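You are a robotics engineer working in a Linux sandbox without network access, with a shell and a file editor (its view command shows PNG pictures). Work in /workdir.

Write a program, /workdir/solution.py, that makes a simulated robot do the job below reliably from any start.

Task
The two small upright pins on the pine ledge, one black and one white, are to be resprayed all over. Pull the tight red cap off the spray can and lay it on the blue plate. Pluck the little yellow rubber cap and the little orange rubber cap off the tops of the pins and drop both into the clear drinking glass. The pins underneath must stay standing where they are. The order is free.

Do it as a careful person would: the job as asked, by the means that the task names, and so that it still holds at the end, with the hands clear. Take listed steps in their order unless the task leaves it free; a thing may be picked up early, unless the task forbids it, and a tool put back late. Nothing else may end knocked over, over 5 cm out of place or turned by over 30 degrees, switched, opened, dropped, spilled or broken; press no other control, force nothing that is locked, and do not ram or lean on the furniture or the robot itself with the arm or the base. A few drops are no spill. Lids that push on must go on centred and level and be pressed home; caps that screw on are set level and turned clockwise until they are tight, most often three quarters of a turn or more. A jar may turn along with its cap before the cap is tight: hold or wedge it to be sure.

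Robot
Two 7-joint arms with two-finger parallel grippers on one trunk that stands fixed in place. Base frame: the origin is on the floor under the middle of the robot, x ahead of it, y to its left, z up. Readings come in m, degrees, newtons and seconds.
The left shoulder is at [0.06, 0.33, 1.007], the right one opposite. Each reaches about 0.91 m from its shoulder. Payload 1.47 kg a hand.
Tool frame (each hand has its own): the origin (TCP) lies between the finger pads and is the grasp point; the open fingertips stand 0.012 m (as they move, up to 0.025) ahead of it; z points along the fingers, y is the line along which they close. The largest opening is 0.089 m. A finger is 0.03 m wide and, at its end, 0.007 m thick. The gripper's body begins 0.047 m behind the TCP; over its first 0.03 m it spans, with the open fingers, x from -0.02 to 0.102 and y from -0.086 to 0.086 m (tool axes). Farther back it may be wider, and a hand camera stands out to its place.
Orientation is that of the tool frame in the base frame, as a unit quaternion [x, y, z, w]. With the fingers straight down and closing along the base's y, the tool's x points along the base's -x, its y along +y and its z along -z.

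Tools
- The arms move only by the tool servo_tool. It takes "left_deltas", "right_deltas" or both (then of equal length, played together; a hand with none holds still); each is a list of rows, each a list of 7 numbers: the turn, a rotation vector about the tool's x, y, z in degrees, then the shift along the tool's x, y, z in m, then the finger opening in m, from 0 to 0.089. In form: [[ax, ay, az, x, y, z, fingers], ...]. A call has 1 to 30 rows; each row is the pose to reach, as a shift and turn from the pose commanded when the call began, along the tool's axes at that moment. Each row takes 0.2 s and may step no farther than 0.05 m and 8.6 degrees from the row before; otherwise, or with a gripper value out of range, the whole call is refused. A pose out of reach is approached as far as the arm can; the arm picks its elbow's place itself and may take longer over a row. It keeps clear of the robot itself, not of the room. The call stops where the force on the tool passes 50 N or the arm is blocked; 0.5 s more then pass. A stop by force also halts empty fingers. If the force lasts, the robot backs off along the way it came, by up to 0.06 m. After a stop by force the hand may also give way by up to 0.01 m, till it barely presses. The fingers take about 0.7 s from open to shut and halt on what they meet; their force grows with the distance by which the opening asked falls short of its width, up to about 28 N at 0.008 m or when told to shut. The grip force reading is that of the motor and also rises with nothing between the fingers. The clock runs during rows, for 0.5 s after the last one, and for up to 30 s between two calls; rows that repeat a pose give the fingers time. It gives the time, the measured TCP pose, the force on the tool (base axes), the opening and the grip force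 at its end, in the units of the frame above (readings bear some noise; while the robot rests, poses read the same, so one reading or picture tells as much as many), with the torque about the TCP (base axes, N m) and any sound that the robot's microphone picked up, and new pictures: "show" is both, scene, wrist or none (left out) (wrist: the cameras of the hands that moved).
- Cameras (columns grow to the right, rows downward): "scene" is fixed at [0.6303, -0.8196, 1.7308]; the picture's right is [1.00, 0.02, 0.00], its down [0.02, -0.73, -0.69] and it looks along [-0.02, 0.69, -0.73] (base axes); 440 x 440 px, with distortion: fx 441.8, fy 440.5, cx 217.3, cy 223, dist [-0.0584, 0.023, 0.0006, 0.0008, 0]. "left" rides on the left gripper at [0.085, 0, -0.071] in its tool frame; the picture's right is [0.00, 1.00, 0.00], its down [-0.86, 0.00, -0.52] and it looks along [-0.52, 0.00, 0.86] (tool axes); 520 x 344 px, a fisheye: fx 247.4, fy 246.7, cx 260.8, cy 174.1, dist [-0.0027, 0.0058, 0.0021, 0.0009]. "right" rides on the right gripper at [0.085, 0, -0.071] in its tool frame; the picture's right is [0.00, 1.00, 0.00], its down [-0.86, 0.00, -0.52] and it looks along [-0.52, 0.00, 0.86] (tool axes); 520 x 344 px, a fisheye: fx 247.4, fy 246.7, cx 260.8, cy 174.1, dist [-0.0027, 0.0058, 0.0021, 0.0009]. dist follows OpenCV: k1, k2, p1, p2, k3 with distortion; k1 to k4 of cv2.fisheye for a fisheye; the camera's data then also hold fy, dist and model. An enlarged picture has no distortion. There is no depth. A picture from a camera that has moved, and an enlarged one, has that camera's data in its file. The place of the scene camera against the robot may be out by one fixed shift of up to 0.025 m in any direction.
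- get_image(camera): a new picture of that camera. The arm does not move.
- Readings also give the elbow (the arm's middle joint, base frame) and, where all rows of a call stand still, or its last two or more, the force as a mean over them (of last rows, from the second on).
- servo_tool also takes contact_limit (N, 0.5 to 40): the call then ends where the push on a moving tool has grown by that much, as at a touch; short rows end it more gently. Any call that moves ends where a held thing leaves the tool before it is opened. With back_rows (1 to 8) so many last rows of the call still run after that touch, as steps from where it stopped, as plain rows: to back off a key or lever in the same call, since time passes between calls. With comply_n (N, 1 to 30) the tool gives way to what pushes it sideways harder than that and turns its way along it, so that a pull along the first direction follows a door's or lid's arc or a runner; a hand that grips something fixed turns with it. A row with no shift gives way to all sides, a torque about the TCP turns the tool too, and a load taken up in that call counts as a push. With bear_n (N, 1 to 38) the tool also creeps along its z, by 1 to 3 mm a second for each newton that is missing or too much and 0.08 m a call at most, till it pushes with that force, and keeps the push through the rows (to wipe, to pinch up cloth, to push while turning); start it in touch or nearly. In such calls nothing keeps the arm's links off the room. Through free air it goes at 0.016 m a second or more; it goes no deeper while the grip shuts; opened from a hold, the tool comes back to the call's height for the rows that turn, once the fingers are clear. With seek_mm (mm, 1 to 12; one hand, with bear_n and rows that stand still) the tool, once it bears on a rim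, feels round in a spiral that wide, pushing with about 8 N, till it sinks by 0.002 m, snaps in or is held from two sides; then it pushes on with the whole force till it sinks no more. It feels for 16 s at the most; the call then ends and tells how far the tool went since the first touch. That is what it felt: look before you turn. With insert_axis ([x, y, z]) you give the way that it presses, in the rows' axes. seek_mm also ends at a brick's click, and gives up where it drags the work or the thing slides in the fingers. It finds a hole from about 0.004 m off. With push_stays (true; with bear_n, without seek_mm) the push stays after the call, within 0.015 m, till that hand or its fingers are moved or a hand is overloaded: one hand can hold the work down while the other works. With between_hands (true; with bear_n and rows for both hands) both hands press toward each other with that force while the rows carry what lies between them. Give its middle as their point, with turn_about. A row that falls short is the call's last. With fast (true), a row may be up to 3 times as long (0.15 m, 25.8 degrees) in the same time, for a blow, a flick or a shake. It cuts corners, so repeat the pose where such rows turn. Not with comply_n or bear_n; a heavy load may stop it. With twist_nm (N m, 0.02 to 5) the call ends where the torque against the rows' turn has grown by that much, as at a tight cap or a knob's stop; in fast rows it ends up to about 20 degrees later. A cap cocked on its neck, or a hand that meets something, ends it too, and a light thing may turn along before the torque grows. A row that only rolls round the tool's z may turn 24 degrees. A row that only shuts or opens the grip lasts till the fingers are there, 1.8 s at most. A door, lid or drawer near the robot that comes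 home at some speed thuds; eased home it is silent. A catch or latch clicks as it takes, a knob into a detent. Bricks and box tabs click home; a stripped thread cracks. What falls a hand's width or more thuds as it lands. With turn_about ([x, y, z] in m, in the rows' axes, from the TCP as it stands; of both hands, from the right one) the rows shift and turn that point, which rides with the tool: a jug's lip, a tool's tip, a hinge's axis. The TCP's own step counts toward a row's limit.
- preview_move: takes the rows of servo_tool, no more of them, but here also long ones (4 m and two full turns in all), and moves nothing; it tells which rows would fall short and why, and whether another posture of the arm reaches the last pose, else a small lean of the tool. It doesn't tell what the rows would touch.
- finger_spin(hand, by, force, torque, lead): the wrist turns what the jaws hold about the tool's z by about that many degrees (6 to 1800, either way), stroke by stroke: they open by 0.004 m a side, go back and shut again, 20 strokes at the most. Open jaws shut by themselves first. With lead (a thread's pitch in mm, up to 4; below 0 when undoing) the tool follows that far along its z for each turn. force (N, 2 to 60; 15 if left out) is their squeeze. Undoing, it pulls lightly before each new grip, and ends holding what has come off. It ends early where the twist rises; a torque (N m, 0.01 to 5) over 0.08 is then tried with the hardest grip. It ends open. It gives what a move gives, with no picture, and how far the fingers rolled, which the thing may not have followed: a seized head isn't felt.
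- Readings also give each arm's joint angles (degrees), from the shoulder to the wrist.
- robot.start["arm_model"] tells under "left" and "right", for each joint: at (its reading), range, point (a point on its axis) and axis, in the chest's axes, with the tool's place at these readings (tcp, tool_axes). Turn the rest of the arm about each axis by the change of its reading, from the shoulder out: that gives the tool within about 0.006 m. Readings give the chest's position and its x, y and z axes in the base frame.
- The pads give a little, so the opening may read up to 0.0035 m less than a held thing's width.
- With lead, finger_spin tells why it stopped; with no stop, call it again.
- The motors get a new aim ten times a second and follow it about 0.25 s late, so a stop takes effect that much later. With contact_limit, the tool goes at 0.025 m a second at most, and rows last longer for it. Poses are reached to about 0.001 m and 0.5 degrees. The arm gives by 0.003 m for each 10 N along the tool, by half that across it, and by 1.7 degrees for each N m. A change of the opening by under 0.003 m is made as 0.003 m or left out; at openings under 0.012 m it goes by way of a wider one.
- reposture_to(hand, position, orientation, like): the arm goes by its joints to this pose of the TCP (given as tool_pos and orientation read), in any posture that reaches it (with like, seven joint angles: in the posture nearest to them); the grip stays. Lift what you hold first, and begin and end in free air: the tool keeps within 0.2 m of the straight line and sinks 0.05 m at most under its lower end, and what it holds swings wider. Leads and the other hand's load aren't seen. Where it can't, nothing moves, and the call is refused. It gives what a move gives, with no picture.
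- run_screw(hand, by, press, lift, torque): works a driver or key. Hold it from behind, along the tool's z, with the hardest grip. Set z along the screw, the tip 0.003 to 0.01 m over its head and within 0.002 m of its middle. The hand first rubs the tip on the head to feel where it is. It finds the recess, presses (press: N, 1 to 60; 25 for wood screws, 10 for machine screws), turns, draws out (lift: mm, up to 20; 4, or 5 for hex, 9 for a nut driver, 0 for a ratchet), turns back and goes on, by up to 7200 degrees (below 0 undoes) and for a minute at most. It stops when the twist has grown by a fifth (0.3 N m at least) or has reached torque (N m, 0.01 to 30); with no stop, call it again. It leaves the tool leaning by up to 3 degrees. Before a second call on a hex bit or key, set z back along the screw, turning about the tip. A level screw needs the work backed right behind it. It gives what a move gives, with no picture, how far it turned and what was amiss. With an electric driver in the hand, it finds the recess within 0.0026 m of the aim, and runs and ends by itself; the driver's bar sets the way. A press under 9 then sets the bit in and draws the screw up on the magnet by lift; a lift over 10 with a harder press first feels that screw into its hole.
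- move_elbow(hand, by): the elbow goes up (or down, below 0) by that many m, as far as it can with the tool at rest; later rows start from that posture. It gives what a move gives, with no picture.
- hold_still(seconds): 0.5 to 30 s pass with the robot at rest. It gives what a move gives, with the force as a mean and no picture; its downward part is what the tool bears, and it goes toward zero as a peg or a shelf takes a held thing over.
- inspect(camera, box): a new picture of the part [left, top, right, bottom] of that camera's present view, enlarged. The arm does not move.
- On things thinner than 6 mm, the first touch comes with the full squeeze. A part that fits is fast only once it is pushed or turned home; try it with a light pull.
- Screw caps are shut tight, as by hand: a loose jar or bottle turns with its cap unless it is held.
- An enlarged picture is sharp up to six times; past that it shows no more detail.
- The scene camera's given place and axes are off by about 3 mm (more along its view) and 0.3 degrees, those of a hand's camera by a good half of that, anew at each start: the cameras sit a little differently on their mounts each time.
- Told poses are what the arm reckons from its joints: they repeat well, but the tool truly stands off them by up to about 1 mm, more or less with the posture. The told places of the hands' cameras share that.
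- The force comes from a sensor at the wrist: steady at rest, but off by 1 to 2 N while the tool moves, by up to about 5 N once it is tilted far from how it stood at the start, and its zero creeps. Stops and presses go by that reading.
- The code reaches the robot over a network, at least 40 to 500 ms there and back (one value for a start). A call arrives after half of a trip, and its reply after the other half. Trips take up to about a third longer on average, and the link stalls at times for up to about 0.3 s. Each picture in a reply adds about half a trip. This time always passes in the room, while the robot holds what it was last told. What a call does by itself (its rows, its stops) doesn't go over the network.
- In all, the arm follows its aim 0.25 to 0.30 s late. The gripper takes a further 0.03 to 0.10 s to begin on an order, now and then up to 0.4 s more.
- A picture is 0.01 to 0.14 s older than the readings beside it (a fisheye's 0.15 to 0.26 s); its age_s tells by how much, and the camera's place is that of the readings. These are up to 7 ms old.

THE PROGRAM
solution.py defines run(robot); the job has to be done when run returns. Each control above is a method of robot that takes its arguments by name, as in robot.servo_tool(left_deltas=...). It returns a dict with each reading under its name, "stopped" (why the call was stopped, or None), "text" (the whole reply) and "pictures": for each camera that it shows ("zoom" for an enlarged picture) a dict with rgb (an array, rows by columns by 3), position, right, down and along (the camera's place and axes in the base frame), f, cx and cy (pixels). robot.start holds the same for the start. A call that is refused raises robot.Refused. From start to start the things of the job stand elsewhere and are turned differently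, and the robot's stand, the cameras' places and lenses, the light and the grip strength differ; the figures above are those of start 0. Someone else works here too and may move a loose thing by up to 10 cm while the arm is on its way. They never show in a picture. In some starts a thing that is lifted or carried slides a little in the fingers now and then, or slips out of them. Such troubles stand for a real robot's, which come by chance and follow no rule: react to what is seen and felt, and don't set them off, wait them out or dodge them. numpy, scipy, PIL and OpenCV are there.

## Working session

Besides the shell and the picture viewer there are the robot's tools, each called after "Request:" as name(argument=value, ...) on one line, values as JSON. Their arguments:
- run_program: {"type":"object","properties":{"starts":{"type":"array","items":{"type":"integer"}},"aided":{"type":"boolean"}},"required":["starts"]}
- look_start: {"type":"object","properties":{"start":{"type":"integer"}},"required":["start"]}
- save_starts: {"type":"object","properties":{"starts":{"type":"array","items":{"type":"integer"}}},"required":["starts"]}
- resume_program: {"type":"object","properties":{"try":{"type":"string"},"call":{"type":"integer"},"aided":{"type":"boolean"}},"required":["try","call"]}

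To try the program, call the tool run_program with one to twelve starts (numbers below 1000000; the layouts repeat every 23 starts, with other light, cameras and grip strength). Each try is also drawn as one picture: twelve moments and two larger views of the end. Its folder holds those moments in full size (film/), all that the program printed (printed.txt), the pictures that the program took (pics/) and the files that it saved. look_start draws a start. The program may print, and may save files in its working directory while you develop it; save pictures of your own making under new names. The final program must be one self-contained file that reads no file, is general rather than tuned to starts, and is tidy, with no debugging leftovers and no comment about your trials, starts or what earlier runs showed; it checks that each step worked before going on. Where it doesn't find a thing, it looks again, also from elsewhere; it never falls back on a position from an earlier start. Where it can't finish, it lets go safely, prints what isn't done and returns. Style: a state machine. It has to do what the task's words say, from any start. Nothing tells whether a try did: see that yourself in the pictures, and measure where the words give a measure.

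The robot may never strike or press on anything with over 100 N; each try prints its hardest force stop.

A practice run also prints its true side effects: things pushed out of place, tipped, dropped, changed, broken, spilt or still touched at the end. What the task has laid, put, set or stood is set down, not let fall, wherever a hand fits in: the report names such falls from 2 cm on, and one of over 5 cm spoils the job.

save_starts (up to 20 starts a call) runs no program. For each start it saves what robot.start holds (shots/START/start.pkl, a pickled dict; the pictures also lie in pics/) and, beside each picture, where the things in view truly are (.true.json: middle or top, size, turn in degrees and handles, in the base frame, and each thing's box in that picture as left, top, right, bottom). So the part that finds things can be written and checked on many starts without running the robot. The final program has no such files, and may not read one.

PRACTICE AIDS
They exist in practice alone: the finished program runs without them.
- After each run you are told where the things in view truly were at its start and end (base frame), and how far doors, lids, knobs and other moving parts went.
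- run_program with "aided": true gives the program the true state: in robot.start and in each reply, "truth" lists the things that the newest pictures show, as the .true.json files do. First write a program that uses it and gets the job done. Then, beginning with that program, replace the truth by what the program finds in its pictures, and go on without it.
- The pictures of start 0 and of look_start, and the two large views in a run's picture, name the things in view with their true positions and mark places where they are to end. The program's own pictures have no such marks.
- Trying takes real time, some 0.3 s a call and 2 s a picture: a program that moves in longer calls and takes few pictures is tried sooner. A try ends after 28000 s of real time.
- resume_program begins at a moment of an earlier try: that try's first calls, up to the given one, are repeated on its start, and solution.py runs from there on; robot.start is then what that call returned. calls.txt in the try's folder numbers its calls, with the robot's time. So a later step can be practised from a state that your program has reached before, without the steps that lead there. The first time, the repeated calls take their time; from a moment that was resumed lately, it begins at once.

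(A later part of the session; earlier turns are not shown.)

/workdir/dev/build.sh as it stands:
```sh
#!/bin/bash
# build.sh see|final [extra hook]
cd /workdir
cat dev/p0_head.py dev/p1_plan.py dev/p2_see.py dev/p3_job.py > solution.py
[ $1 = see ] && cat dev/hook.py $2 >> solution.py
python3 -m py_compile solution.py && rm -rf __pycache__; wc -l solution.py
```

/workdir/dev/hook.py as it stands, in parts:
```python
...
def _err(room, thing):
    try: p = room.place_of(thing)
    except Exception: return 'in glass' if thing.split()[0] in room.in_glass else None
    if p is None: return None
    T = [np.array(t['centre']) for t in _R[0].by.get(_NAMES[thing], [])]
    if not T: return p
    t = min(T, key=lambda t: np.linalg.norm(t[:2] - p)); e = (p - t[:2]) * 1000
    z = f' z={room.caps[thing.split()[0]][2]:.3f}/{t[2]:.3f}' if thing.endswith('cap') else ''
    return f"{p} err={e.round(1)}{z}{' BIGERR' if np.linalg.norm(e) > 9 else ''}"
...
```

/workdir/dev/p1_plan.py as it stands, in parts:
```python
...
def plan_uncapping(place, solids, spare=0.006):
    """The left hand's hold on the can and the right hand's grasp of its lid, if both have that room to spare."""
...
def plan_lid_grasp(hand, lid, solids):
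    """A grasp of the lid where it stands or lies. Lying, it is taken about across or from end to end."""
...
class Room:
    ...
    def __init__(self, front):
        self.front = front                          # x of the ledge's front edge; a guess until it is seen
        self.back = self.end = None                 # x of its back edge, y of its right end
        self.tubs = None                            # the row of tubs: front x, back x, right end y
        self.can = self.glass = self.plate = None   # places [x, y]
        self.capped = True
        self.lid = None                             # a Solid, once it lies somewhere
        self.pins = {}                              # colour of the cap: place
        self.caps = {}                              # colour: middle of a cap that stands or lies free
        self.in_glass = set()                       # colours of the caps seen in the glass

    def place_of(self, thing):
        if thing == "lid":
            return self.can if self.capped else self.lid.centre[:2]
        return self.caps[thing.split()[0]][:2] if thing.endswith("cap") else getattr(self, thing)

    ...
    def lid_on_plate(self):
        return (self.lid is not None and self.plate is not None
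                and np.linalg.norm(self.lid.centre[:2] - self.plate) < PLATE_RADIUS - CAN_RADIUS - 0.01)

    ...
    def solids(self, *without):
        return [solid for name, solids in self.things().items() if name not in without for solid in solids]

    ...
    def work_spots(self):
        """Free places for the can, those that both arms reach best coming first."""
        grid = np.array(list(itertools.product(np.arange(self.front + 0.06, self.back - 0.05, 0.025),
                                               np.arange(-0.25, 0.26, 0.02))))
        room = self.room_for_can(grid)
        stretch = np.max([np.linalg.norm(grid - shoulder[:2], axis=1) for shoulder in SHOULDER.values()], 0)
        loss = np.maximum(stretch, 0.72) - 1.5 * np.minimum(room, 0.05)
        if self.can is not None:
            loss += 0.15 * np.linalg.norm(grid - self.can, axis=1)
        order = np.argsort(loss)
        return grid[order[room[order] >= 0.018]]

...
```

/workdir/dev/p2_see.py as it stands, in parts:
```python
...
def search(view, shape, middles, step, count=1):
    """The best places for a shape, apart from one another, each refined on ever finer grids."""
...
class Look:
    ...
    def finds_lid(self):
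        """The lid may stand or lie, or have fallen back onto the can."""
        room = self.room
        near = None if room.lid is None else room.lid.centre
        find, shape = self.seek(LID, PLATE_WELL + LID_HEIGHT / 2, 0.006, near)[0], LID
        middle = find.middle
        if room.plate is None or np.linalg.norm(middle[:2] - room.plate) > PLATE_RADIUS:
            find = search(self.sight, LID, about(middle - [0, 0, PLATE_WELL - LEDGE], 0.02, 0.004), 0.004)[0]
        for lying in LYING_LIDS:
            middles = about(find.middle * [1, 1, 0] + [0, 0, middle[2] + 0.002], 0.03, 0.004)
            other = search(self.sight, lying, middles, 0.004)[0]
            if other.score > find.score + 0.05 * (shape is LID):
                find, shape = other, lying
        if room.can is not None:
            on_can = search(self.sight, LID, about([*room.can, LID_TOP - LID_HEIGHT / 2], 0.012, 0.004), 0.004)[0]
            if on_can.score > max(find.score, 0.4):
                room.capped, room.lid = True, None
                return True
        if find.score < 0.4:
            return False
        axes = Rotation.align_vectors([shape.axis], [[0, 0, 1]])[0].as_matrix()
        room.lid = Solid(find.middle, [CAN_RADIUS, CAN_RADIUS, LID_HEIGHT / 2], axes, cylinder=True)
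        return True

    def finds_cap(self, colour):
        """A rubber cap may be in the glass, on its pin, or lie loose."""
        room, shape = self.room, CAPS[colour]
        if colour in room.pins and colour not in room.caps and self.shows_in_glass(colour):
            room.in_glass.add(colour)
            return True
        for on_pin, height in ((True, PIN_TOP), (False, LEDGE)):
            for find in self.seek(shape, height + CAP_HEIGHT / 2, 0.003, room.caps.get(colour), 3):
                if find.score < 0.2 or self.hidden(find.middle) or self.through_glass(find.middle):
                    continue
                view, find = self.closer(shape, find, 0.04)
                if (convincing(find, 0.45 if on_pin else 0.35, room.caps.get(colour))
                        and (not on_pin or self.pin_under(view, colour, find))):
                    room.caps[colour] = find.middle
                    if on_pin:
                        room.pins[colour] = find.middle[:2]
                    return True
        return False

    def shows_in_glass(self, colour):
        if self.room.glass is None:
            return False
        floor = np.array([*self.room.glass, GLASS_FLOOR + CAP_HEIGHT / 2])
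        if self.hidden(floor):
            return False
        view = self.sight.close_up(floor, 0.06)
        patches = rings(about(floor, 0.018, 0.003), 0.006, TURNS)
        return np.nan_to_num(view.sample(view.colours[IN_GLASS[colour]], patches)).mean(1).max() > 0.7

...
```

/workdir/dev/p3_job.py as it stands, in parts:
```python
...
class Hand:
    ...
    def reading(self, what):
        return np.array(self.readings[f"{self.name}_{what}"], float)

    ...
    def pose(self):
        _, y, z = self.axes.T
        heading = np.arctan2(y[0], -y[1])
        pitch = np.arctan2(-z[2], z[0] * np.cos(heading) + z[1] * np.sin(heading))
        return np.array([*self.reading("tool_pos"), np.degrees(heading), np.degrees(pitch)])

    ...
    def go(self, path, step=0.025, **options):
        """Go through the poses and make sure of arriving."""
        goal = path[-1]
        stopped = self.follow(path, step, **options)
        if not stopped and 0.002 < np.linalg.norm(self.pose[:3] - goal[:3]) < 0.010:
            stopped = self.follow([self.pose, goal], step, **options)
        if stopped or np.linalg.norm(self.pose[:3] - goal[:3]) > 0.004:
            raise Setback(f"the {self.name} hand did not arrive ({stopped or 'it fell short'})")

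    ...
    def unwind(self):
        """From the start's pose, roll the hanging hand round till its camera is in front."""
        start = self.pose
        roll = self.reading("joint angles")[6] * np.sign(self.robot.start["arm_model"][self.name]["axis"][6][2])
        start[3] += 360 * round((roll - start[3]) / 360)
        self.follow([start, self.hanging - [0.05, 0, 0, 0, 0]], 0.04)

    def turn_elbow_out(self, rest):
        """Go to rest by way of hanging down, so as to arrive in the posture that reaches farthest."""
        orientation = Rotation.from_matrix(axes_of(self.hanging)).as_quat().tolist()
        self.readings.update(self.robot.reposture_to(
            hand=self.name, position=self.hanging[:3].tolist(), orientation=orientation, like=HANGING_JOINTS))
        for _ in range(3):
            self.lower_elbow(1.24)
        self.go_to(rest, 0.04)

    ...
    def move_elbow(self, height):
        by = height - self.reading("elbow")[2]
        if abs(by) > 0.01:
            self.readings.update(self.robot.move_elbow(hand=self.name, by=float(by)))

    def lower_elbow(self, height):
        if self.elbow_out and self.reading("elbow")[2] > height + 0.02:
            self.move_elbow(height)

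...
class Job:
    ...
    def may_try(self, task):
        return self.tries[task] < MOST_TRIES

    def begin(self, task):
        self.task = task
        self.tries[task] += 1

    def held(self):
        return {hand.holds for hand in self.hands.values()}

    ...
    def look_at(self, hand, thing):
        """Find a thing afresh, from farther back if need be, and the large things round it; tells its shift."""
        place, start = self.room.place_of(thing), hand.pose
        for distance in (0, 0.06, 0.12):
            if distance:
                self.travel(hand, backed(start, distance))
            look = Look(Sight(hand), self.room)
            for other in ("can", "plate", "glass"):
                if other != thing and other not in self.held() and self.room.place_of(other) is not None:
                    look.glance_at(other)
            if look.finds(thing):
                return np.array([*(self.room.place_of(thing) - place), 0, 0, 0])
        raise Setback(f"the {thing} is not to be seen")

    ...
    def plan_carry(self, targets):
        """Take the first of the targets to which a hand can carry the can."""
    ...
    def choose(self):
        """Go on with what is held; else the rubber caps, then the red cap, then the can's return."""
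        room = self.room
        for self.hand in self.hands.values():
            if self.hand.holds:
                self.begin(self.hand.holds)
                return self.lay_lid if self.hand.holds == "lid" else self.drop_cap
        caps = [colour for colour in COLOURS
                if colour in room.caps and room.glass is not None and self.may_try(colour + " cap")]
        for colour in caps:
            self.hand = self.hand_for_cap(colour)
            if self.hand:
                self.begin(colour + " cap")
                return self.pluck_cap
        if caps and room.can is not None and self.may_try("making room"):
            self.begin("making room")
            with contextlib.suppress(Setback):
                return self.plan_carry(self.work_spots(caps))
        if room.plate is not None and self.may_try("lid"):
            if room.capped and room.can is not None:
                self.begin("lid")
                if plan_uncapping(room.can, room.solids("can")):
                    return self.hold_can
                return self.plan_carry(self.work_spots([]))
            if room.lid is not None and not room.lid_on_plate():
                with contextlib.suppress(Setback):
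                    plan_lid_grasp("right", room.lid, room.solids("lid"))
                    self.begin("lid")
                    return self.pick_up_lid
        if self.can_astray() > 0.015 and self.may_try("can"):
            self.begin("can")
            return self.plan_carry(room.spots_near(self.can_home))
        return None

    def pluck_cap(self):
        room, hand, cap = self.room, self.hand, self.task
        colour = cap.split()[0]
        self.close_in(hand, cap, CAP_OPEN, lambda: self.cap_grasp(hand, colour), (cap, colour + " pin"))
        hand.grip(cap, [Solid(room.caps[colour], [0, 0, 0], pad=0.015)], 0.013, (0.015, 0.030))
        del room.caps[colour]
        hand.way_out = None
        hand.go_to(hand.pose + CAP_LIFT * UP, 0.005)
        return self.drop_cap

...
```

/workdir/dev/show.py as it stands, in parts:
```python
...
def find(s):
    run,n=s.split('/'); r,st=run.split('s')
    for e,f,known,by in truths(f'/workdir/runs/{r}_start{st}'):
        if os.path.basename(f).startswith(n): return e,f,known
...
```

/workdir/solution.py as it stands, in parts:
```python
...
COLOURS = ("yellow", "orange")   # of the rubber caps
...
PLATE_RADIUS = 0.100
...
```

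```bash
cd /workdir && python3 - <<'E'
def rep(p,pairs):
    s=open(p).read()
    for a,b in pairs:
        assert s.count(a)==1,(p,a,s.count(a))
        s=s.replace(a,b)
    open(p,'w').write(s)
rep('dev/p3_job.py',[
('''0.002 < np.linalg.norm(self.pose[:3] - goal[:3]) < 0.010:''','''0.002 < np.linalg.norm(self.pose[:3] - goal[:3]) < 0.020:'''),
('''        for _ in range(3):
            self.lower_elbow(1.24)
''','''        self.lower_elbow(1.24)
'''),
('''        by = height - self.reading("elbow")[2]
        if abs(by) > 0.01:
            self.readings.update(self.robot.move_elbow(hand=self.name, by=float(by)))
''','''        """Bring the elbow as near that height as it will go."""
        for _ in range(3):
            by = height - self.reading("elbow")[2]
            if abs(by) > 0.02:
                with contextlib.suppress(self.robot.Refused):
                    self.readings.update(self.robot.move_elbow(hand=self.name, by=float(by)))
'''),
('''self.reading("elbow")[2] > height + 0.02:''','''self.reading("elbow")[2] > height:'''),
('''"""From the start's pose, roll the hanging hand round till its camera is in front."""''','''"""Roll the hanging hand round, the way its last joint allows, till its camera is in front."""'''),
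('''                if other != thing and other not in self.held() and self.room.place_of(other) is not None:
''','''                if other != thing and other not in self.held():
'''),
('''                return np.array([*(self.room.place_of(thing) - place), 0, 0, 0])
''','''                return np.pad(self.room.place_of(thing) - place, (0, 5 - len(place)))
'''),
('''        room = self.room
        for self.hand in self.hands.values():
''','''        room = self.room
        if room.can is None or room.glass is None or room.plate is None:
            self.begin("survey")
            return self.survey if self.may_try("survey") else None
        for self.hand in self.hands.values():
'''),
('''        caps = [colour for colour in COLOURS
                if colour in room.caps and room.glass is not None and self.may_try(colour + " cap")]
''','''        caps = [colour for colour in COLOURS if colour in room.caps and self.may_try(colour + " cap")]
'''),
('''        if caps and room.can is not None and self.may_try("making room"):''','''        if caps and self.may_try("making room"):'''),
('''        if room.plate is not None and self.may_try("lid"):
            if room.capped and room.can is not None:
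                self.begin("lid")
                if plan_uncapping(room.can, room.solids("can")):
                    return self.hold_can
                return self.plan_carry(self.work_spots([]))
            if room.lid is not None and not room.lid_on_plate():
                with contextlib.suppress(Setback):
                    plan_lid_grasp("right", room.lid, room.solids("lid"))
                    self.begin("lid")
                    return self.pick_up_lid
''','''        if room.capped and self.may_try("lid"):
            self.begin("lid")
            if plan_uncapping(room.can, room.solids("can")):
                return self.hold_can
            return self.plan_carry(self.work_spots([]))
        if room.lid is not None and not room.lid_on_plate() and self.may_try("lid"):
            with contextlib.suppress(Setback):
                plan_lid_grasp("right", room.lid, room.solids("lid"))
                self.begin("lid")
                return self.pick_up_lid
'''),
])
rep('dev/p1_plan.py',[
('''        return self.caps[thing.split()[0]][:2] if thing.endswith("cap")''','''        return self.caps[thing.split()[0]] if thing.endswith("cap")'''),
])
rep('dev/p2_see.py',[
('''        if room.can is not None:
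            on_can = search(''','''        if room.lid is None:
            on_can = search('''),
('''        if room.plate is None or np.linalg.norm(middle[:2] - room.plate) > PLATE_RADIUS:''','''        if np.linalg.norm(middle[:2] - room.plate) > PLATE_RADIUS:'''),
('''        if self.room.glass is None:
            return False
        floor = np.array(''','''        floor = np.array('''),
('''if colour in room.pins and colour not in room.caps and self.shows_in_glass(colour):''','''if colour in room.taken and self.shows_in_glass(colour):'''),
('''                    room.caps[colour] = find.middle
''','''                    room.caps[colour] = find.middle
                    room.taken.discard(colour)
'''),
])
rep('dev/p1_plan.py',[
('''        self.in_glass = set()  ''','''        self.taken = set()                          # colours of the caps last known in the fingers
        self.in_glass = set()  '''),
])
rep('dev/p3_job.py',[
('''        del room.caps[colour]
''','''        del room.caps[colour]
        room.taken.add(colour)
''')])
rep('dev/hook.py',[("    if p is None: return None\n","    if p is None: return None\n    p = p[:2]\n")])
E
dev/build.sh final; sed -n '/^# -* the job/,$p' solution.py
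```

```text
1591 solution.py
# --------------------------------------------------------------- the job

MOST_TRIES = 7                   # at each part of the job
MOST_SETBACKS = 18               # in all
MOST_REGRASPS = 6                # each time the can is carried

# Poses to look from, their x counted from the ledge's front. The first is where the hand rests.
LOOKOUTS = {"right": [[-0.14, -0.22, 1.23, 8, 34], [-0.04, -0.02, 1.23, 12, 44], [-0.06, -0.42, 1.21, 25, 38]],
            "left": [[-0.14, 0.24, 1.23, -22, 34], [-0.04, 0.36, 1.23, -20, 42], [-0.04, 0.10, 1.23, -25, 44]]}
FIRST_FRONTS = (0.60, 0.52, 0.68)    # fronts to look from until the ledge's own is seen


class Job:
    """The state machine. Each state is a method that returns the next state, or raises a Setback."""

    def __init__(self, robot):
        self.robot = robot
        readings = dict(robot.start)
        self.hands = {name: Hand(robot, name, readings) for name in ("right", "left")}
        self.room = Room(FIRST_FRONTS[0])
        self.task = "ledge"              # the part of the job in hand
        self.hand = None                 # the hand that does it
        self.tries = collections.Counter()
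        self.unseen = []                 # what the last survey did not find
        self.can_home = None             # where the can stood before it was carried off
        self.can_turn = 0.0              # how far it has been turned since
        self.can_target = None
        self.regrasps = 0                # on the way there

    def run(self):
        state, setbacks = self.wake, 0
        while state and setbacks < MOST_SETBACKS:
            try:
                state = state()
            except (Setback, self.robot.Refused) as setback:
                print(f"{self.task}: {setback}")
                state, setbacks = self.recover, setbacks + 1
        self.finish()

    # ---- helpers

    def may_try(self, task):
        return self.tries[task] < MOST_TRIES

    def begin(self, task):
        self.task = task
        self.tries[task] += 1

    def held(self):
        return {hand.holds for hand in self.hands.values()}

    def lookout(self, hand, number=0):
        return np.array(LOOKOUTS[hand.name][number], float) + [self.room.front, 0, 0, 0, 0]

    def obstacles(self, hand, *without):
        other = self.hands["left" if hand.name == "right" else "right"]
        return self.room.solids(*without) + other.solids()

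    def way(self, hand, goal):
        if self.room.back is None:
            return [hand.pose, goal]
        path = route(hand.name, hand.pose, goal, hand.gap, self.obstacles(hand, hand.holds), hand.load,
                     self.room.hazard)
        if not hand.reaches(path):
            raise Setback(f"the {hand.name} arm would fall short")
        return path

    def travel(self, hand, goal):
        hand.back_off()
        if np.abs((hand.pose - goal) / [1, 1, 1, 500, 500]).max() > 0.004:
            hand.go(self.way(hand, goal), 0.015 if hand.holds else 0.025)

    def look_at(self, hand, thing):
        """Find a thing afresh, from farther back if need be, and the large things round it; tells its shift."""
        place, start = self.room.place_of(thing), hand.pose
        for distance in (0, 0.06, 0.12):
            if distance:
                self.travel(hand, backed(start, distance))
            look = Look(Sight(hand), self.room)
            for other in ("can", "plate", "glass"):
                if other != thing and other not in self.held():
                    look.glance_at(other)
            if look.finds(thing):
                return np.pad(self.room.place_of(thing) - place, (0, 5 - len(place)))
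        raise Setback(f"the {thing} is not to be seen")

    def close_in(self, hand, thing, opening, plan, spared):
        """Bring the open fingers to the planned grasp, looking on the way in case something is moved."""
        for _ in range(3):
            planned = grasp = plan()
            hand.back_off()
            hand.set_fingers(opening)
            self.travel(hand, backed(grasp, STAND_OFF))
            for distance in (0.4 * STAND_OFF, 0):
                grasp = grasp + self.look_at(hand, thing)
                free = clearance(approach(grasp), hand_solids(opening), self.obstacles(hand, *spared)).min()
                if np.linalg.norm(grasp - planned) > 0.015 or free < 0.001 or spare_reach(hand.name, grasp) < 0.004:
                    break
                if hand.way_out is None:
                    self.travel(hand, backed(grasp, STAND_OFF))
                hand.way_out = backed(grasp, STAND_OFF)
                hand.go_to(backed(grasp, distance), contact_limit=6)
            else:
                return
        raise Setback(f"the {thing} does not stay in one place")

    def bring_over(self, hand, thing, plan, stand_off):
        """Carry the load to the pose planned over a thing, seeing from stand_off that the thing is still there."""
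        for _ in range(4):
            goal = plan()
            self.travel(hand, backed(goal, stand_off))
            shift = self.look_at(hand, thing)
            if np.linalg.norm(shift) < 0.006:
                self.travel(hand, goal + shift)
                return
        raise Setback(f"the {thing} does not stay in one place")

    def cap_grasp(self, hand, colour):
        cap = colour + " cap"
        spared = (cap, colour + " pin") if self.room.on_pin(colour) else (cap,)
        return plan_cap_grasp(hand.name, self.room.caps[colour], self.room.solids(*spared), self.room.on_pin(colour))

    def hand_for_cap(self, colour):
        """A hand that reaches both the cap and the glass."""
        for hand in self.hands.values():
            with contextlib.suppress(Setback):
                self.cap_grasp(hand, colour)
                plan_drop(hand.name, self.room.glass, CAP_HELD_AT, self.room.solids(colour + " cap"))
                return hand
        return None

    def lay_pose(self, hand, place, *without):
        return plan_lay(hand.name, place, hand.load[0], hand.pitch, hand.width, self.obstacles(hand, *without))

    def can_move(self, hand, target):
        top = LID_TOP if self.room.capped else CAN_TOP
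        return plan_can_move(hand.name, self.room.can, target, -self.can_turn, self.room.solids("can"), top)

    def plan_carry(self, targets):
        """Take the first of the targets to which a hand can carry the can."""
        for target in targets:
            for hand in reversed(self.hands.values()):
                with contextlib.suppress(Setback):
                    pick, put = self.can_move(hand, target)
                    load = [solid.in_tool(pick) for solid in can_solids(self.room.can, self.room.capped)]
                    route(hand.name, pick + CAN_LIFT * UP, put + CAN_LIFT * UP, 2 * CAN_RADIUS,
                          self.room.solids("can"), load, self.room.hazard)
                    self.hand, self.can_target, self.regrasps = hand, target, 0
                    return self.carry_can
        raise Setback("no way to move the can")

    def work_spots(self, colours):
        """Places at which the can may be uncapped and leaves room to deal with these caps."""
        room, here = self.room, self.room.can
        for spot in room.work_spots()[:24]:
            room.can = spot
            fit = all(self.hand_for_cap(colour) for colour in colours)
            room.can = here
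            if fit and (not room.capped or plan_uncapping(spot, room.solids("can"), 0.009)):
                yield spot

    def can_astray(self):
        return 0.0 if self.can_home is None else np.linalg.norm(self.room.can - self.can_home)

    def grip_can(self, hand, plan):
        self.close_in(hand, "can", OPEN, plan, ("can",))
        hand.grip("can", can_solids(self.room.can, self.room.capped), 0.05, (0.060, 0.070))

    def let_go(self, hand):
        """Set down what the hand holds: the can where it is, anything else at the nearest free place."""
        if hand.holds != "can":
            spots = self.room.work_spots()
            for spot in spots[np.argsort(np.linalg.norm(spots - hand.pose[:2], axis=1))[:60:3]]:
                with contextlib.suppress(Setback):
                    self.travel(hand, self.lay_pose(hand, spot))
                    break
        if hand.holds:
            hand.set_down(hand.pose[2] - LEDGE)

    # ---- states

    def wake(self):
        """Turn both hands from hanging down to looking ahead, cameras on top."""
        self.begin("ledge")
        for hand in self.hands.values():
            hand.unwind()
            hand.turn_elbow_out(self.lookout(hand))
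        return self.measure_ledge

    def measure_ledge(self):
        room = self.room
        for front in FIRST_FRONTS:
            room.front = front
            for hand in self.hands.values():
                self.travel(hand, self.lookout(hand))
            views = [Sight(hand) for hand in self.hands.values()]
            edges = find_ledge(views)
            if edges:
                room.front, room.back, room.end = edges
                room.tubs = find_tubs(views, room.front, room.back)
                return self.survey
        raise Setback("the ledge is not to be seen")

    def survey(self):
        """Look for everything from the free hands' resting places, and from elsewhere for what is missing."""
        self.task = "survey"
        room = self.room
        things = ["can", "plate", "glass"] + ["lid"] * (not room.capped)
        things += [colour + " cap" for colour in COLOURS if colour not in room.in_glass]
        self.unseen = [thing for thing in things if thing not in self.held()]
        free = [hand for hand in self.hands.values() if not hand.holds]
        for hand in free:
            self.travel(hand, self.lookout(hand))
            hand.settle()
        for number, hand in itertools.product(range(len(LOOKOUTS["right"])), free):
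            if self.unseen:
                self.travel(hand, self.lookout(hand, number))
                look = Look(Sight(hand), room)
                self.unseen = [thing for thing in self.unseen if not look.finds(thing)]
                self.travel(hand, self.lookout(hand))
        return self.survey if room.forget(self.unseen) else self.choose

    def choose(self):
        """Go on with what is held; else the rubber caps, then the red cap, then the can's return."""
        room = self.room
        if room.can is None or room.glass is None or room.plate is None:
            self.begin("survey")
            return self.survey if self.may_try("survey") else None
        for self.hand in self.hands.values():
            if self.hand.holds:
                self.begin(self.hand.holds)
                return self.lay_lid if self.hand.holds == "lid" else self.drop_cap
        caps = [colour for colour in COLOURS if colour in room.caps and self.may_try(colour + " cap")]
        for colour in caps:
            self.hand = self.hand_for_cap(colour)
            if self.hand:
                self.begin(colour + " cap")
                return self.pluck_cap
        if caps and self.may_try("making room"):
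            self.begin("making room")
            with contextlib.suppress(Setback):
                return self.plan_carry(self.work_spots(caps))
        if room.capped and self.may_try("lid"):
            self.begin("lid")
            if plan_uncapping(room.can, room.solids("can")):
                return self.hold_can
            return self.plan_carry(self.work_spots([]))
        if room.lid is not None and not room.lid_on_plate() and self.may_try("lid"):
            with contextlib.suppress(Setback):
                plan_lid_grasp("right", room.lid, room.solids("lid"))
                self.begin("lid")
                return self.pick_up_lid
        if self.can_astray() > 0.015 and self.may_try("can"):
            self.begin("can")
            return self.plan_carry(room.spots_near(self.can_home))
        return None

    def pluck_cap(self):
        room, hand, cap = self.room, self.hand, self.task
        colour = cap.split()[0]
        self.close_in(hand, cap, CAP_OPEN, lambda: self.cap_grasp(hand, colour), (cap, colour + " pin"))
        hand.grip(cap, [Solid(room.caps[colour], [0, 0, 0], pad=0.015)], 0.013, (0.015, 0.030))
        del room.caps[colour]
        room.taken.add(colour)
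        hand.way_out = None
        hand.go_to(hand.pose + CAP_LIFT * UP, 0.005)
        return self.drop_cap

    def drop_cap(self):
        room, hand = self.room, self.hand
        self.bring_over(hand, "glass", lambda: plan_drop(hand.name, room.glass, hand.load[0].centre, room.solids()),
                        DROP_STAND_OFF)
        hand.way_out = backed(hand.pose, DROP_STAND_OFF)
        hand.release()
        return self.survey

    def carry_can(self):
        """Take the can to its target just above the ledge, grasping it anew where it slides down."""
        room, hand = self.room, self.hand
        self.grip_can(hand, lambda: self.can_move(hand, self.can_target)[0])
        if self.can_home is None:
            self.can_home = room.can
        pick = hand.pose
        put = plan_can_put(hand.name, pick, room.can, self.can_target, -self.can_turn, room.solids("can"))
        try:
            hand.go_to(pick + CAN_LIFT * UP, 0.003)
            arrived = hand.carry_can(self.way(hand, put + CAN_LIFT * UP))
        finally:
            self.can_turn += hand.pose[3] - pick[3]
            room.can = point_at(hand.pose, axes_of(pick).T @ [*(room.can - pick[:2]), 0])[:2]
            hand.way_out = backed(hand.pose, STAND_OFF)
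        hand.set_down(CAN_LIFT + 0.02)
        if not arrived:
            self.regrasps += 1
            if self.regrasps > MOST_REGRASPS:
                raise Setback("the can keeps sliding down in the fingers")
            return self.carry_can
        if self.task == "can":
            self.can_home = room.can
        return self.survey

    def hold_can(self):
        def plan():
            poses = plan_uncapping(self.room.can, self.room.solids("can"), LEAST_ROOM)
            if not poses:
                raise Setback("no way to get both hands to the can")
            return poses[0]

        self.grip_can(self.hands["left"], plan)
        return self.pull_lid

    def pull_lid(self):
        room, left, right = self.room, self.hands["left"], self.hands["right"]
        self.close_in(right, "lid", OPEN, lambda: plan_pull(room.can, room.solids("can"), left.pose), ("can",))
        right.brace_elbow()
        right.grip("lid", [post(room.can, CAN_RADIUS, CAN_SHOULDER, LID_TOP)], 0.05, (0.058, 0.070))
        start = right.pose
        room.capped = False
        stopped = right.rise_by(LID_LIFT, 0.003)
        for _ in range(4):
            if stopped or right.borne < CAN_FELT:
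                break
            stopped = right.rise_by(0.01, 0.003)
        if right.pose[2] - start[2] < LID_LIFT - 0.005 or right.borne > CAN_FELT:
            right.follow([right.pose, start], 0.004, contact_limit=30)
            right.release()
            raise Setback("the red cap does not come off")
        right.way_out, self.hand = None, right
        return self.lay_lid

    def lay_lid(self):
        room, hand = self.room, self.hand
        self.bring_over(hand, "plate", lambda: self.lay_pose(hand, room.plate, "plate"), 0)
        lid = hand.load[0]
        hand.set_down(LID_HOVER + 0.015)
        room.lid = lid.in_room(hand.pose)
        return self.recover

    def pick_up_lid(self):
        room = self.room
        hand = self.hand = self.hands["right"]
        self.close_in(hand, "lid", OPEN, lambda: plan_lid_grasp(hand.name, room.lid, room.solids("lid")), ("lid",))
        hand.grip("lid", [room.lid], 0.04, (0.044, 0.070))
        room.lid, hand.way_out = None, None
        hand.go_to(hand.pose + LID_HOVER * UP, 0.005)
        return self.lay_lid

    def recover(self):
        """Back the empty hands off, let go of the can and of what cannot be delivered, and look afresh."""
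        if self.room.back is None:
            return self.wake if self.may_try("ledge") else None
        for hand in self.hands.values():
            hand.back_off()
        for hand in self.hands.values():
            if hand.holds == "can" or hand.holds and not self.may_try(hand.holds):
                self.let_go(hand)
        return self.survey

    def finish(self):
        """Leave the hands empty and clear, and say what is not done."""
        room = self.room
        for hand in self.hands.values():
            with contextlib.suppress(Setback, self.robot.Refused):
                if hand.holds:
                    self.let_go(hand)
                if room.back is not None:
                    self.travel(hand, self.lookout(hand))
        undone = [f"the {colour} cap is not seen in the glass" for colour in COLOURS if colour not in room.in_glass]
        if not room.lid_on_plate():
            undone.append("the red cap is not seen on the plate")
        if "can" in self.unseen or self.can_astray() > 0.045:
            undone.append("the can is not seen standing in its place")
        print("Not done: " + "; ".join(undone) + "." if undone else "Done.")


def run(robot):
    Job(robot).run()
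```

```bash
cd /workdir; ls; wc -l solution.py dev/p*.py; python3 -m pyflakes solution.py 2>&1 | head; awk 'length>120' solution.py | wc -l; grep -n -i -E "trial|start [0-9]|earlier run|debug|TODO" solution.py
```

```text
dev
dev_bak1
dev_bak2
dev_bak3
dump.py
pics
runs
shots
solution.py
start0
  1591 solution.py
    64 dev/p0_head.py
   551 dev/p1_plan.py
   406 dev/p2_see.py
   570 dev/p3_job.py
     8 dev/pick.py
  3190 total
python3.13: No module named pyflakes
0
```

```bash
cd /workdir; sed -n 1,420p solution.py
```

```text
"""Uncap a spray can and two masking pins on a pine ledge.

The job is a state machine (class Job, at the end). It rests on three layers:
shapes and planning (where a hand fits and how it gets there), seeing (where
the things are in the hand cameras' pictures) and the hands (moving, gripping).

A pose is [x, y, z, heading, pitch]: the TCP in the base frame (m), then the
heading of the fingers and their dip below the level (degrees), camera on top.
"""
import collections
import contextlib
import functools
import itertools

import cv2
import numpy as np
from scipy import ndimage, sparse
from scipy.sparse.csgraph import dijkstra
from scipy.spatial.transform import Rotation

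COLOURS = ("yellow", "orange")   # of the rubber caps

# Sizes of the things, m.
LEDGE = 0.885                    # height of the ledge's top
CAN_RADIUS = 0.033
CAN_SHOULDER = LEDGE + 0.147     # the red cap's lower rim while it is on
CAN_TOP = LEDGE + 0.179          # the nozzle
LID_HEIGHT = 0.052               # the red cap is called the lid below
LID_TOP = CAN_SHOULDER + LID_HEIGHT
PIN_RADIUS = 0.012
PIN_TOP = LEDGE + 0.030
CAP_HEIGHT = 0.020               # a rubber cap
GLASS_RADIUS = 0.040
GLASS_FLOOR = LEDGE + 0.012
GLASS_TOP = LEDGE + 0.092
PLATE_RADIUS = 0.100
PLATE_WELL = LEDGE + 0.006
PLATE_TOP = LEDGE + 0.020
TUB_TOP = LEDGE + 0.100
REEL_HEIGHT, REEL_RADIUS = 1.425, 0.140

# The robot, m.
SIDE = {"left": 1, "right": -1}
SHOULDER = {hand: np.array([0.06, 0.33 * side, 1.007]) for hand, side in SIDE.items()}
ARM_LENGTH = 0.649               # shoulder to wrist, stretched
WRISTS = np.array([[-0.076 * np.cos(a), 0.076 * np.sin(a), -0.247]
                   for a in np.radians([-90, -60, -30, 0, 30, 60, 90])])
OPEN = 0.089
CAP_OPEN = 0.044                 # opening for a rubber cap

UP = np.array([0.0, 0.0, 1.0, 0.0, 0.0])


class Setback(Exception):
    """A step did not work; the job looks afresh and chooses again."""


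class Slip(Setback):
    """A held thing has left the fingers."""

    def __init__(self, thing):
        super().__init__(f"the {thing} slipped out of the fingers")


# ---------------------------------------------------------------- shapes

def axes_of(poses):
    """The tool's axes (as columns) at one pose or many."""
    heading, pitch = np.radians(poses[..., 3]), np.radians(poses[..., 4])
    z = np.stack([np.cos(heading) * np.cos(pitch), np.sin(heading) * np.cos(pitch), -np.sin(pitch)], -1)
    y = np.stack([np.sin(heading), -np.cos(heading), np.zeros_like(heading)], -1)
    return np.stack([np.cross(y, z), y, z], -1)


def pose_at(point, held_at, heading, pitch):
    """The pose that brings the tool-frame point held_at onto point."""
    pose = np.array([*point, heading, pitch], float)
    pose[:3] -= axes_of(pose) @ held_at
    return pose


def point_at(pose, held_at):
    return pose[:3] + axes_of(pose) @ held_at


def backed(pose, distance):
    """The pose drawn back along the fingers."""
    return pose_at(pose[:3], [0, 0, distance], *pose[3:])


def along(poses, step=0.006, turn=3.0):
    """Evenly spaced poses on the straight lines through the given ones."""
    out = [poses[0][None]]
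    for a, b in zip(poses[:-1], poses[1:]):
        count = max(np.linalg.norm(b[:3] - a[:3]) / step, np.linalg.norm(b[3:] - a[3:]) / turn, 1)
        out.append(np.linspace(a, b, int(np.ceil(count)) + 1)[1:])
    return np.vstack(out)


def bearing(hand, place):
    """Heading from the hand's shoulder to a place."""
    dx, dy = np.asarray(place[:2]) - SHOULDER[hand][:2]
    return np.degrees(np.arctan2(dy, dx))


def way_of(heading):
    return np.array([np.cos(np.radians(heading)), np.sin(np.radians(heading))])


def spare_reach(hand, poses):
    """How much farther the arm could stretch at each pose."""
    wrists = poses[..., None, :3] + WRISTS @ np.swapaxes(axes_of(poses), -1, -2)
    return ARM_LENGTH - np.linalg.norm(wrists - SHOULDER[hand], axis=-1).min(-1)


class Solid:
    """A box, or a cylinder about its own z, swollen all round by pad."""

    def __init__(self, centre, half, axes=np.eye(3), pad=0.0, cylinder=False):
        self.centre, self.half = np.array(centre, float), np.array(half, float)
        self.axes, self.pad, self.cylinder = np.array(axes, float), pad, cylinder
        self.bound = np.linalg.norm(self.half) + pad
        self._skin = None

    def distance(self, points):
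        out = np.abs((points - self.centre) @ self.axes)
        if self.cylinder:
            out = np.stack([np.hypot(out[..., 0], out[..., 1]), out[..., 2]], -1) - self.half[1:]
        else:
            out = out - self.half
        return np.linalg.norm(np.maximum(out, 0), axis=-1) + np.minimum(out.max(-1), 0) - self.pad

    @property
    def skin(self):
        """Points on the surface, before it is swollen."""
        if self._skin is None:
            ticks = [np.linspace(-h, h, int(np.ceil(h / 0.007)) + 1) for h in self.half]
            points = np.array(list(itertools.product(*ticks)))
            points = points[np.isclose(np.abs(points), self.half).any(1)]
            if self.cylinder:
                flat = points[:, :2]
                flat *= (np.abs(flat).max(1) / (np.linalg.norm(flat, axis=1) + 1e-12))[:, None]
            self._skin = self.centre + points @ self.axes.T
        return self._skin

    def in_room(self, pose):
        """This solid of the tool frame, in the base frame."""
        axes = axes_of(pose)
        return Solid(point_at(pose, self.centre), self.half, axes @ self.axes, self.pad, self.cylinder)

    def in_tool(self, pose):
        """This solid of the base frame, in the tool frame."""
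        back = axes_of(pose).T
        return Solid(back @ (self.centre - pose[:3]), self.half, back @ self.axes, self.pad, self.cylinder)


def block(low, high, pad=0.0):
    low, high = np.array(low, float), np.array(high, float)
    return Solid((low + high) / 2, np.abs(high - low) / 2 - pad, pad=pad)


def post(place, radius, bottom, top):
    return Solid([*place[:2], (bottom + top) / 2], [radius, radius, (top - bottom) / 2], cylinder=True)


def rod(a, b, radius):
    a, b = np.array(a, float), np.array(b, float)
    axes = Rotation.align_vectors([b - a], [[0, 0, 1]])[0].as_matrix()
    return Solid((a + b) / 2, [0, 0, np.linalg.norm(b - a) / 2], axes, pad=radius)


def can_solids(place, capped):
    if capped:
        return [post(place, CAN_RADIUS, LEDGE, LID_TOP)]
    return [post(place, CAN_RADIUS, LEDGE, CAN_SHOULDER + 0.010), post(place, 0.018, CAN_SHOULDER, CAN_TOP)]


# The gripper's body, its camera and every place that the wrist may take, in the tool frame.
BODY = [block([-0.027, -0.052, -0.085], [0.030, 0.052, -0.047], 0.007),
        block([-0.033, -0.052, -0.120], [0.035, 0.052, -0.075], 0.007),
        block([-0.038, -0.050, -0.155], [0.038, 0.050, -0.110], 0.007),
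        block([-0.0575, -0.022, -0.120], [-0.033, 0.022, -0.082]),
        Solid([0.0913, 0, -0.0823], [0.013] * 3, Rotation.from_rotvec([0, -0.546, 0]).as_matrix()),
        rod([0.033, 0, -0.125], [0.083, 0, -0.092], 0.006),
        rod([0, 0, -0.150], [0, 0, -0.255], 0.040)]
BODY += [rod(wrist * [0.2, 0.2, 0.92], wrist, 0.044) for wrist in WRISTS]


def fingers(gap):
    tip = np.interp(gap, [0.024, 0.045, 0.066, OPEN], [0.026, 0.0235, 0.0195, 0.013])
    knuckle = np.array([0, np.interp(gap, [0.024, OPEN], [0.054, 0.078]),
                        np.interp(gap, [0.024, OPEN], [-0.046, -0.066])])
    parts = []
    for mirror in ([1, 1, 1], [1, -1, 1]):
        face = gap / 2
        parts += [block(np.multiply([-0.0155, face, tip - 0.040], mirror),
                        np.multiply([0.0155, face + 0.007, tip], mirror)),
                  block(np.multiply([-0.010, face + 0.007, tip - 0.048], mirror),
                        np.multiply([0.010, face + 0.014, tip - 0.009], mirror)),
                  rod(np.multiply([0, face + 0.010, tip - 0.048], mirror), knuckle * mirror, 0.011)]
    return parts


HANDS = {gap: BODY + fingers(gap) for gap in (0.024, CAP_OPEN, 2 * CAN_RADIUS, OPEN)}


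def opening_for(width):
    return OPEN if width > CAP_OPEN else CAP_OPEN


def hand_solids(gap):
    return HANDS[min(HANDS, key=lambda known: abs(known - gap))]


def clearance(poses, parts, solids, enough=0.04):
    """The least room between the parts (tool frame) and the solids at each pose, up to enough."""
    poses = np.atleast_2d(poses)
    origins, axes = poses[:, :3], axes_of(poses)
    room = np.full(len(poses), enough)
    centres = origins[:, None] + np.array([part.centre for part in parts]) @ axes.transpose(0, 2, 1)
    bounds = np.array([part.bound for part in parts])
    for solid in solids:
        rough = solid.distance(centres) - bounds
        for index in np.argsort(rough.min(0)):
            near = np.flatnonzero(rough[:, index] < np.maximum(room, 0))
            if len(near):
                points = origins[near, None] + parts[index].skin @ axes[near].transpose(0, 2, 1)
                room[near] = np.minimum(room[near], solid.distance(points).min(1) - parts[index].pad)
    return room


# -------------------------------------------------------------- planning

STAND_OFF = 0.09                 # a grasp is approached from this far, along the fingers
DROP_STAND_OFF = 0.06            # from here the fingers do not hide the glass
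LEAST_ROOM = 0.004
LEAST_REACH = 0.008
CAP_HELD_AT = np.array([0.0, 0.0, 0.010])   # a rubber cap's middle in the tool frame
CAP_LIFT = 0.030                 # takes the fingers clear of the pin
CAN_SHORT = 0.010                # the TCP stays this far short of the can's axis
LID_GRIP = 0.019                 # the TCP lies this far under the lid's top
LID_LIFT = 0.046                 # takes the lid's rim over the nozzle
LID_HOVER = 0.034                # the lid is carried this far above the plate's well
CAN_LIFT = 0.014                 # the can is carried this far above the ledge


def rate(hand, paths, parts, solids):
    """The least room along each of the equally long paths; negative for those out of reach."""
    paths = np.array(paths)
    reachable = spare_reach(hand, paths).min(1) >= LEAST_REACH
    room = np.full(len(paths), -1.0)
    if reachable.any():
        flat = paths[reachable].reshape(-1, 5)
        room[reachable] = clearance(flat, parts, solids).reshape(-1, paths.shape[1]).min(1)
    return room


def approach(pose, stand_off=STAND_OFF):
    return np.linspace(backed(pose, stand_off), pose, 7)


def rise(pose, height):
    return np.linspace(pose, pose + height * UP, 4)


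def merit(hand, poses, room, pitch, plenty=0.020):
    """Room counts most, then spare reach, then an easy turn of the wrist."""
    poses = np.array(poses)
    turn = np.abs(poses[:, 3] - [bearing(hand, pose) for pose in poses])
    value = (np.minimum(room, plenty) + 0.15 * np.minimum(spare_reach(hand, poses), 0.03)
             - 6e-5 * turn - 1.2e-4 * np.abs(poses[:, 4] - pitch))
    return np.where(room >= LEAST_ROOM, value, -np.inf)


def best(choices, values, what):
    if not len(values) or not np.isfinite(np.max(values)):
        raise Setback(f"no way to {what}")
    return choices[int(np.argmax(values))]


def plan_cap_grasp(hand, middle, solids, on_pin):
    """A grasp of a rubber cap. One that lies loose beside something may be taken off centre."""
    grasps, losses = [], []
    shorts, widest = ([0], 50) if on_pin else ([0, 0.005, 0.009], 70)
    for short, turn, pitch in itertools.product(shorts, range(-widest, widest + 1, 10), range(25, 76, 5)):
        heading = bearing(hand, middle) + turn
        lowest = 0.016 * np.sin(np.radians(pitch)) + 0.0155 * np.cos(np.radians(pitch))
        height = middle[2] - 0.003 if on_pin else max(middle[2], LEDGE + 0.0055 + lowest)
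        grasps.append(pose_at([*(middle[:2] - short * way_of(heading)), height], CAP_HELD_AT, heading, pitch))
        losses.append(0.8 * short)
    room = np.minimum(rate(hand, [approach(grasp) for grasp in grasps], hand_solids(CAP_OPEN), solids),
                      rate(hand, [rise(grasp, CAP_LIFT) for grasp in grasps], hand_solids(0.024), solids))
    return best(grasps, merit(hand, grasps, room, 42, plenty=0.012) - losses, "reach a rubber cap")


def plan_drop(hand, glass, held_at, solids):
    """Where to let go of a rubber cap, as low and as near the glass's middle as can be."""
    heading = bearing(hand, glass)
    outward = way_of(heading)
    drops, losses = [], []
    for short, height, turn, pitch in itertools.product(
            (0, 0.006, 0.012), (0.033, 0.042), range(-45, 46, 9), range(15, 66, 6)):
        drops.append(pose_at([*(glass - short * outward), GLASS_TOP + height], held_at, heading + turn, pitch))
        losses.append(0.35 * short + 0.6 * height)
    room = rate(hand, [approach(drop, DROP_STAND_OFF) for drop in drops], hand_solids(CAP_OPEN), solids)
    return best(drops, merit(hand, drops, room, 35, plenty=0.014) - losses, "reach over the glass")


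def can_grasp(place, height, heading, pitch):
    return np.array([*(place - CAN_SHORT * way_of(heading)), height, heading, pitch])


def can_grasps(hand, place, turns, solids, top):
    """Grasps of the can's body and the room that each has; the can reaches up to top."""
    grasps = np.array([can_grasp(place, LEDGE + height, bearing(hand, place) + turn, pitch)
                       for height in (0.055, 0.08, 0.10, 0.115, 0.127)
                       for turn in turns for pitch in (6, 12, 17, 22, 26)])
    room = rate(hand, [approach(grasp) for grasp in grasps], hand_solids(OPEN), solids)
    by_can = clearance(grasps, BODY, [post(place, CAN_RADIUS, LEDGE, top)])
    return grasps, np.where(by_can >= 0.002, room, -1.0)


def lid_pulls(place, solids):
    """The right hand's grasps of the lid on the can, their paths and the room that each has."""
    pulls = np.array([pose_at([*place, LID_TOP - LID_GRIP], [0, 0, 0.002], bearing("right", place) + turn, pitch)
                      for turn in range(-10, 71, 10) for pitch in (34, 42)])
    paths = np.array([np.vstack([approach(pull), rise(pull, LID_LIFT)]) for pull in pulls])
    return pulls, paths, rate("right", paths, hand_solids(OPEN), solids)


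def pull_merit(pulls, paths, room, hold, least):
    """The merit of each pull that stays at least that far from the left hand's hold."""
    other = [part.in_room(hold) for part in hand_solids(2 * CAN_RADIUS)]
    apart = np.full(len(pulls), -1.0)
    usable = room >= LEAST_ROOM
    if usable.any():
        apart[usable] = rate("right", paths[usable], hand_solids(OPEN), other)
    return np.where(apart >= least, merit("right", pulls, room, 38) + np.minimum(apart - 0.022, 0), -np.inf)


def plan_pull(place, solids, hold):
    pulls, paths, room = lid_pulls(place, solids)
    return best(pulls, pull_merit(pulls, paths, room, hold, 0.006), "reach the red cap")


def plan_uncapping(place, solids, spare=0.006):
    """The left hand's hold on the can and the right hand's grasp of its lid, if both have that room to spare."""
    pulls, paths, pull_room = lid_pulls(place, solids)
    pull_room[(pull_room < spare) | (spare_reach("right", paths).min(1) < LEAST_REACH + spare / 2)] = -1
    if pull_room.max() < 0:
        return None
    holds, hold_room = can_grasps("left", place, range(-60, 21, 10), solids, LID_TOP + LID_LIFT + 0.02)
    hold_room[(hold_room < spare) | (spare_reach("left", holds) < LEAST_REACH + spare / 2)] = -1
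    hold_merit = merit("left", holds, hold_room, 12)
    most = merit("right", pulls, pull_room, 38).max()
    found, found_merit = None, -np.inf
    for index in np.argsort(-hold_merit)[:40]:
        if not hold_merit[index] + most > found_merit:
            break
        value = hold_merit[index] + pull_merit(pulls, paths, pull_room, holds[index], spare + 0.007)
        if value.max() > found_merit:
            found, found_merit = (holds[index], pulls[value.argmax()]), value.max()
    return found


def can_puts(hand, picks, source, target, turn, solids):
    """For each pick the best pose that stands the can at target, turned by about turn, and its merit."""
    puts, values = [], []
    for extra in (0, -7, 7, -14, 14):
        poses = np.array([pose_at([*target, pick[2]], [*(source - pick[:2]), 0] @ axes_of(pick),
                                  pick[3] + turn + extra, pick[4]) for pick in picks])
        room = rate(hand, [approach(pose) for pose in poses], hand_solids(OPEN), solids)
        puts.append(poses)
        values.append(merit(hand, poses, room, 22) - 4e-4 * abs(extra))
    return np.array(puts)[np.argmax(values, 0), np.arange(len(picks))], np.max(values, 0)


def plan_can_move(hand, source, target, turn, solids, top):
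    """Grasp and set-down poses that take the can from source to target."""
    picks, room = can_grasps(hand, source, range(-40, 41, 10), solids, top)
    picks, room = picks[room >= LEAST_ROOM], room[room >= LEAST_ROOM]
    if not len(picks):
        raise Setback("no way to grasp the can")
    puts, values = can_puts(hand, picks, source, target, turn, solids)
    values += merit(hand, picks, room, 22) + 0.05 * picks[:, 2]
    return best(list(zip(picks, puts)), values, "move the can")


def plan_can_put(hand, pick, source, target, turn, solids):
    return best(*can_puts(hand, [pick], source, target, turn, solids), "set the can down")


def plan_lay(hand, place, load, pitch, gap, solids):
    """The pose that holds the load a little above a place, at the pitch and gap with which it was gripped."""
    heading = bearing(hand, place)
    outward = way_of(heading)
    below = load.pad - ((load.skin - load.centre) @ axes_of(np.array([0, 0, 0, 0, pitch]))[2]).min()
    poses, losses = [], []
    for short, turn in itertools.product((0, 0.010, 0.020), range(-50, 51, 10)):
        poses.append(pose_at([*(place - short * outward), PLATE_WELL + below], load.centre, heading + turn, pitch))
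        losses.append(0.3 * short)
    paths = [np.vstack([approach(pose), rise(pose, LID_HOVER)]) for pose in poses]
    room = rate(hand, paths, hand_solids(gap) + fingers(opening_for(gap)), solids[1:])
    return best(poses, merit(hand, poses, room, pitch) - losses, "lay a cap down") + LID_HOVER * UP


def plan_lid_grasp(hand, lid, solids):
    """A grasp of the lid where it stands or lies. Lying, it is taken about across or from end to end."""
    axis = lid.axes[:, 2]
    grasps = np.array([pose_at(lid.centre + [0, 0, 0.008], [0, 0, 0.004], bearing(hand, lid.centre) + turn, pitch)
                       for turn in range(-60, 61, 5) for pitch in range(24, 61, 6)])
    askew = np.abs((grasps[:, 3] - np.degrees(np.arctan2(axis[1], axis[0])) + 45) % 90 - 45) * (abs(axis[2]) < 0.5)
    room = rate(hand, [approach(grasp) for grasp in grasps], hand_solids(OPEN), solids)
    return best(grasps, merit(hand, grasps, room, 40, plenty=0.012) - 6e-4 * askew, "reach the red cap")


def route(hand, start, goal, gap, solids, load=(), hazard=None):
    """Poses from start to goal that keep clear of the solids.

    The load (solids in the tool frame) travels low and, where it can, keeps
```

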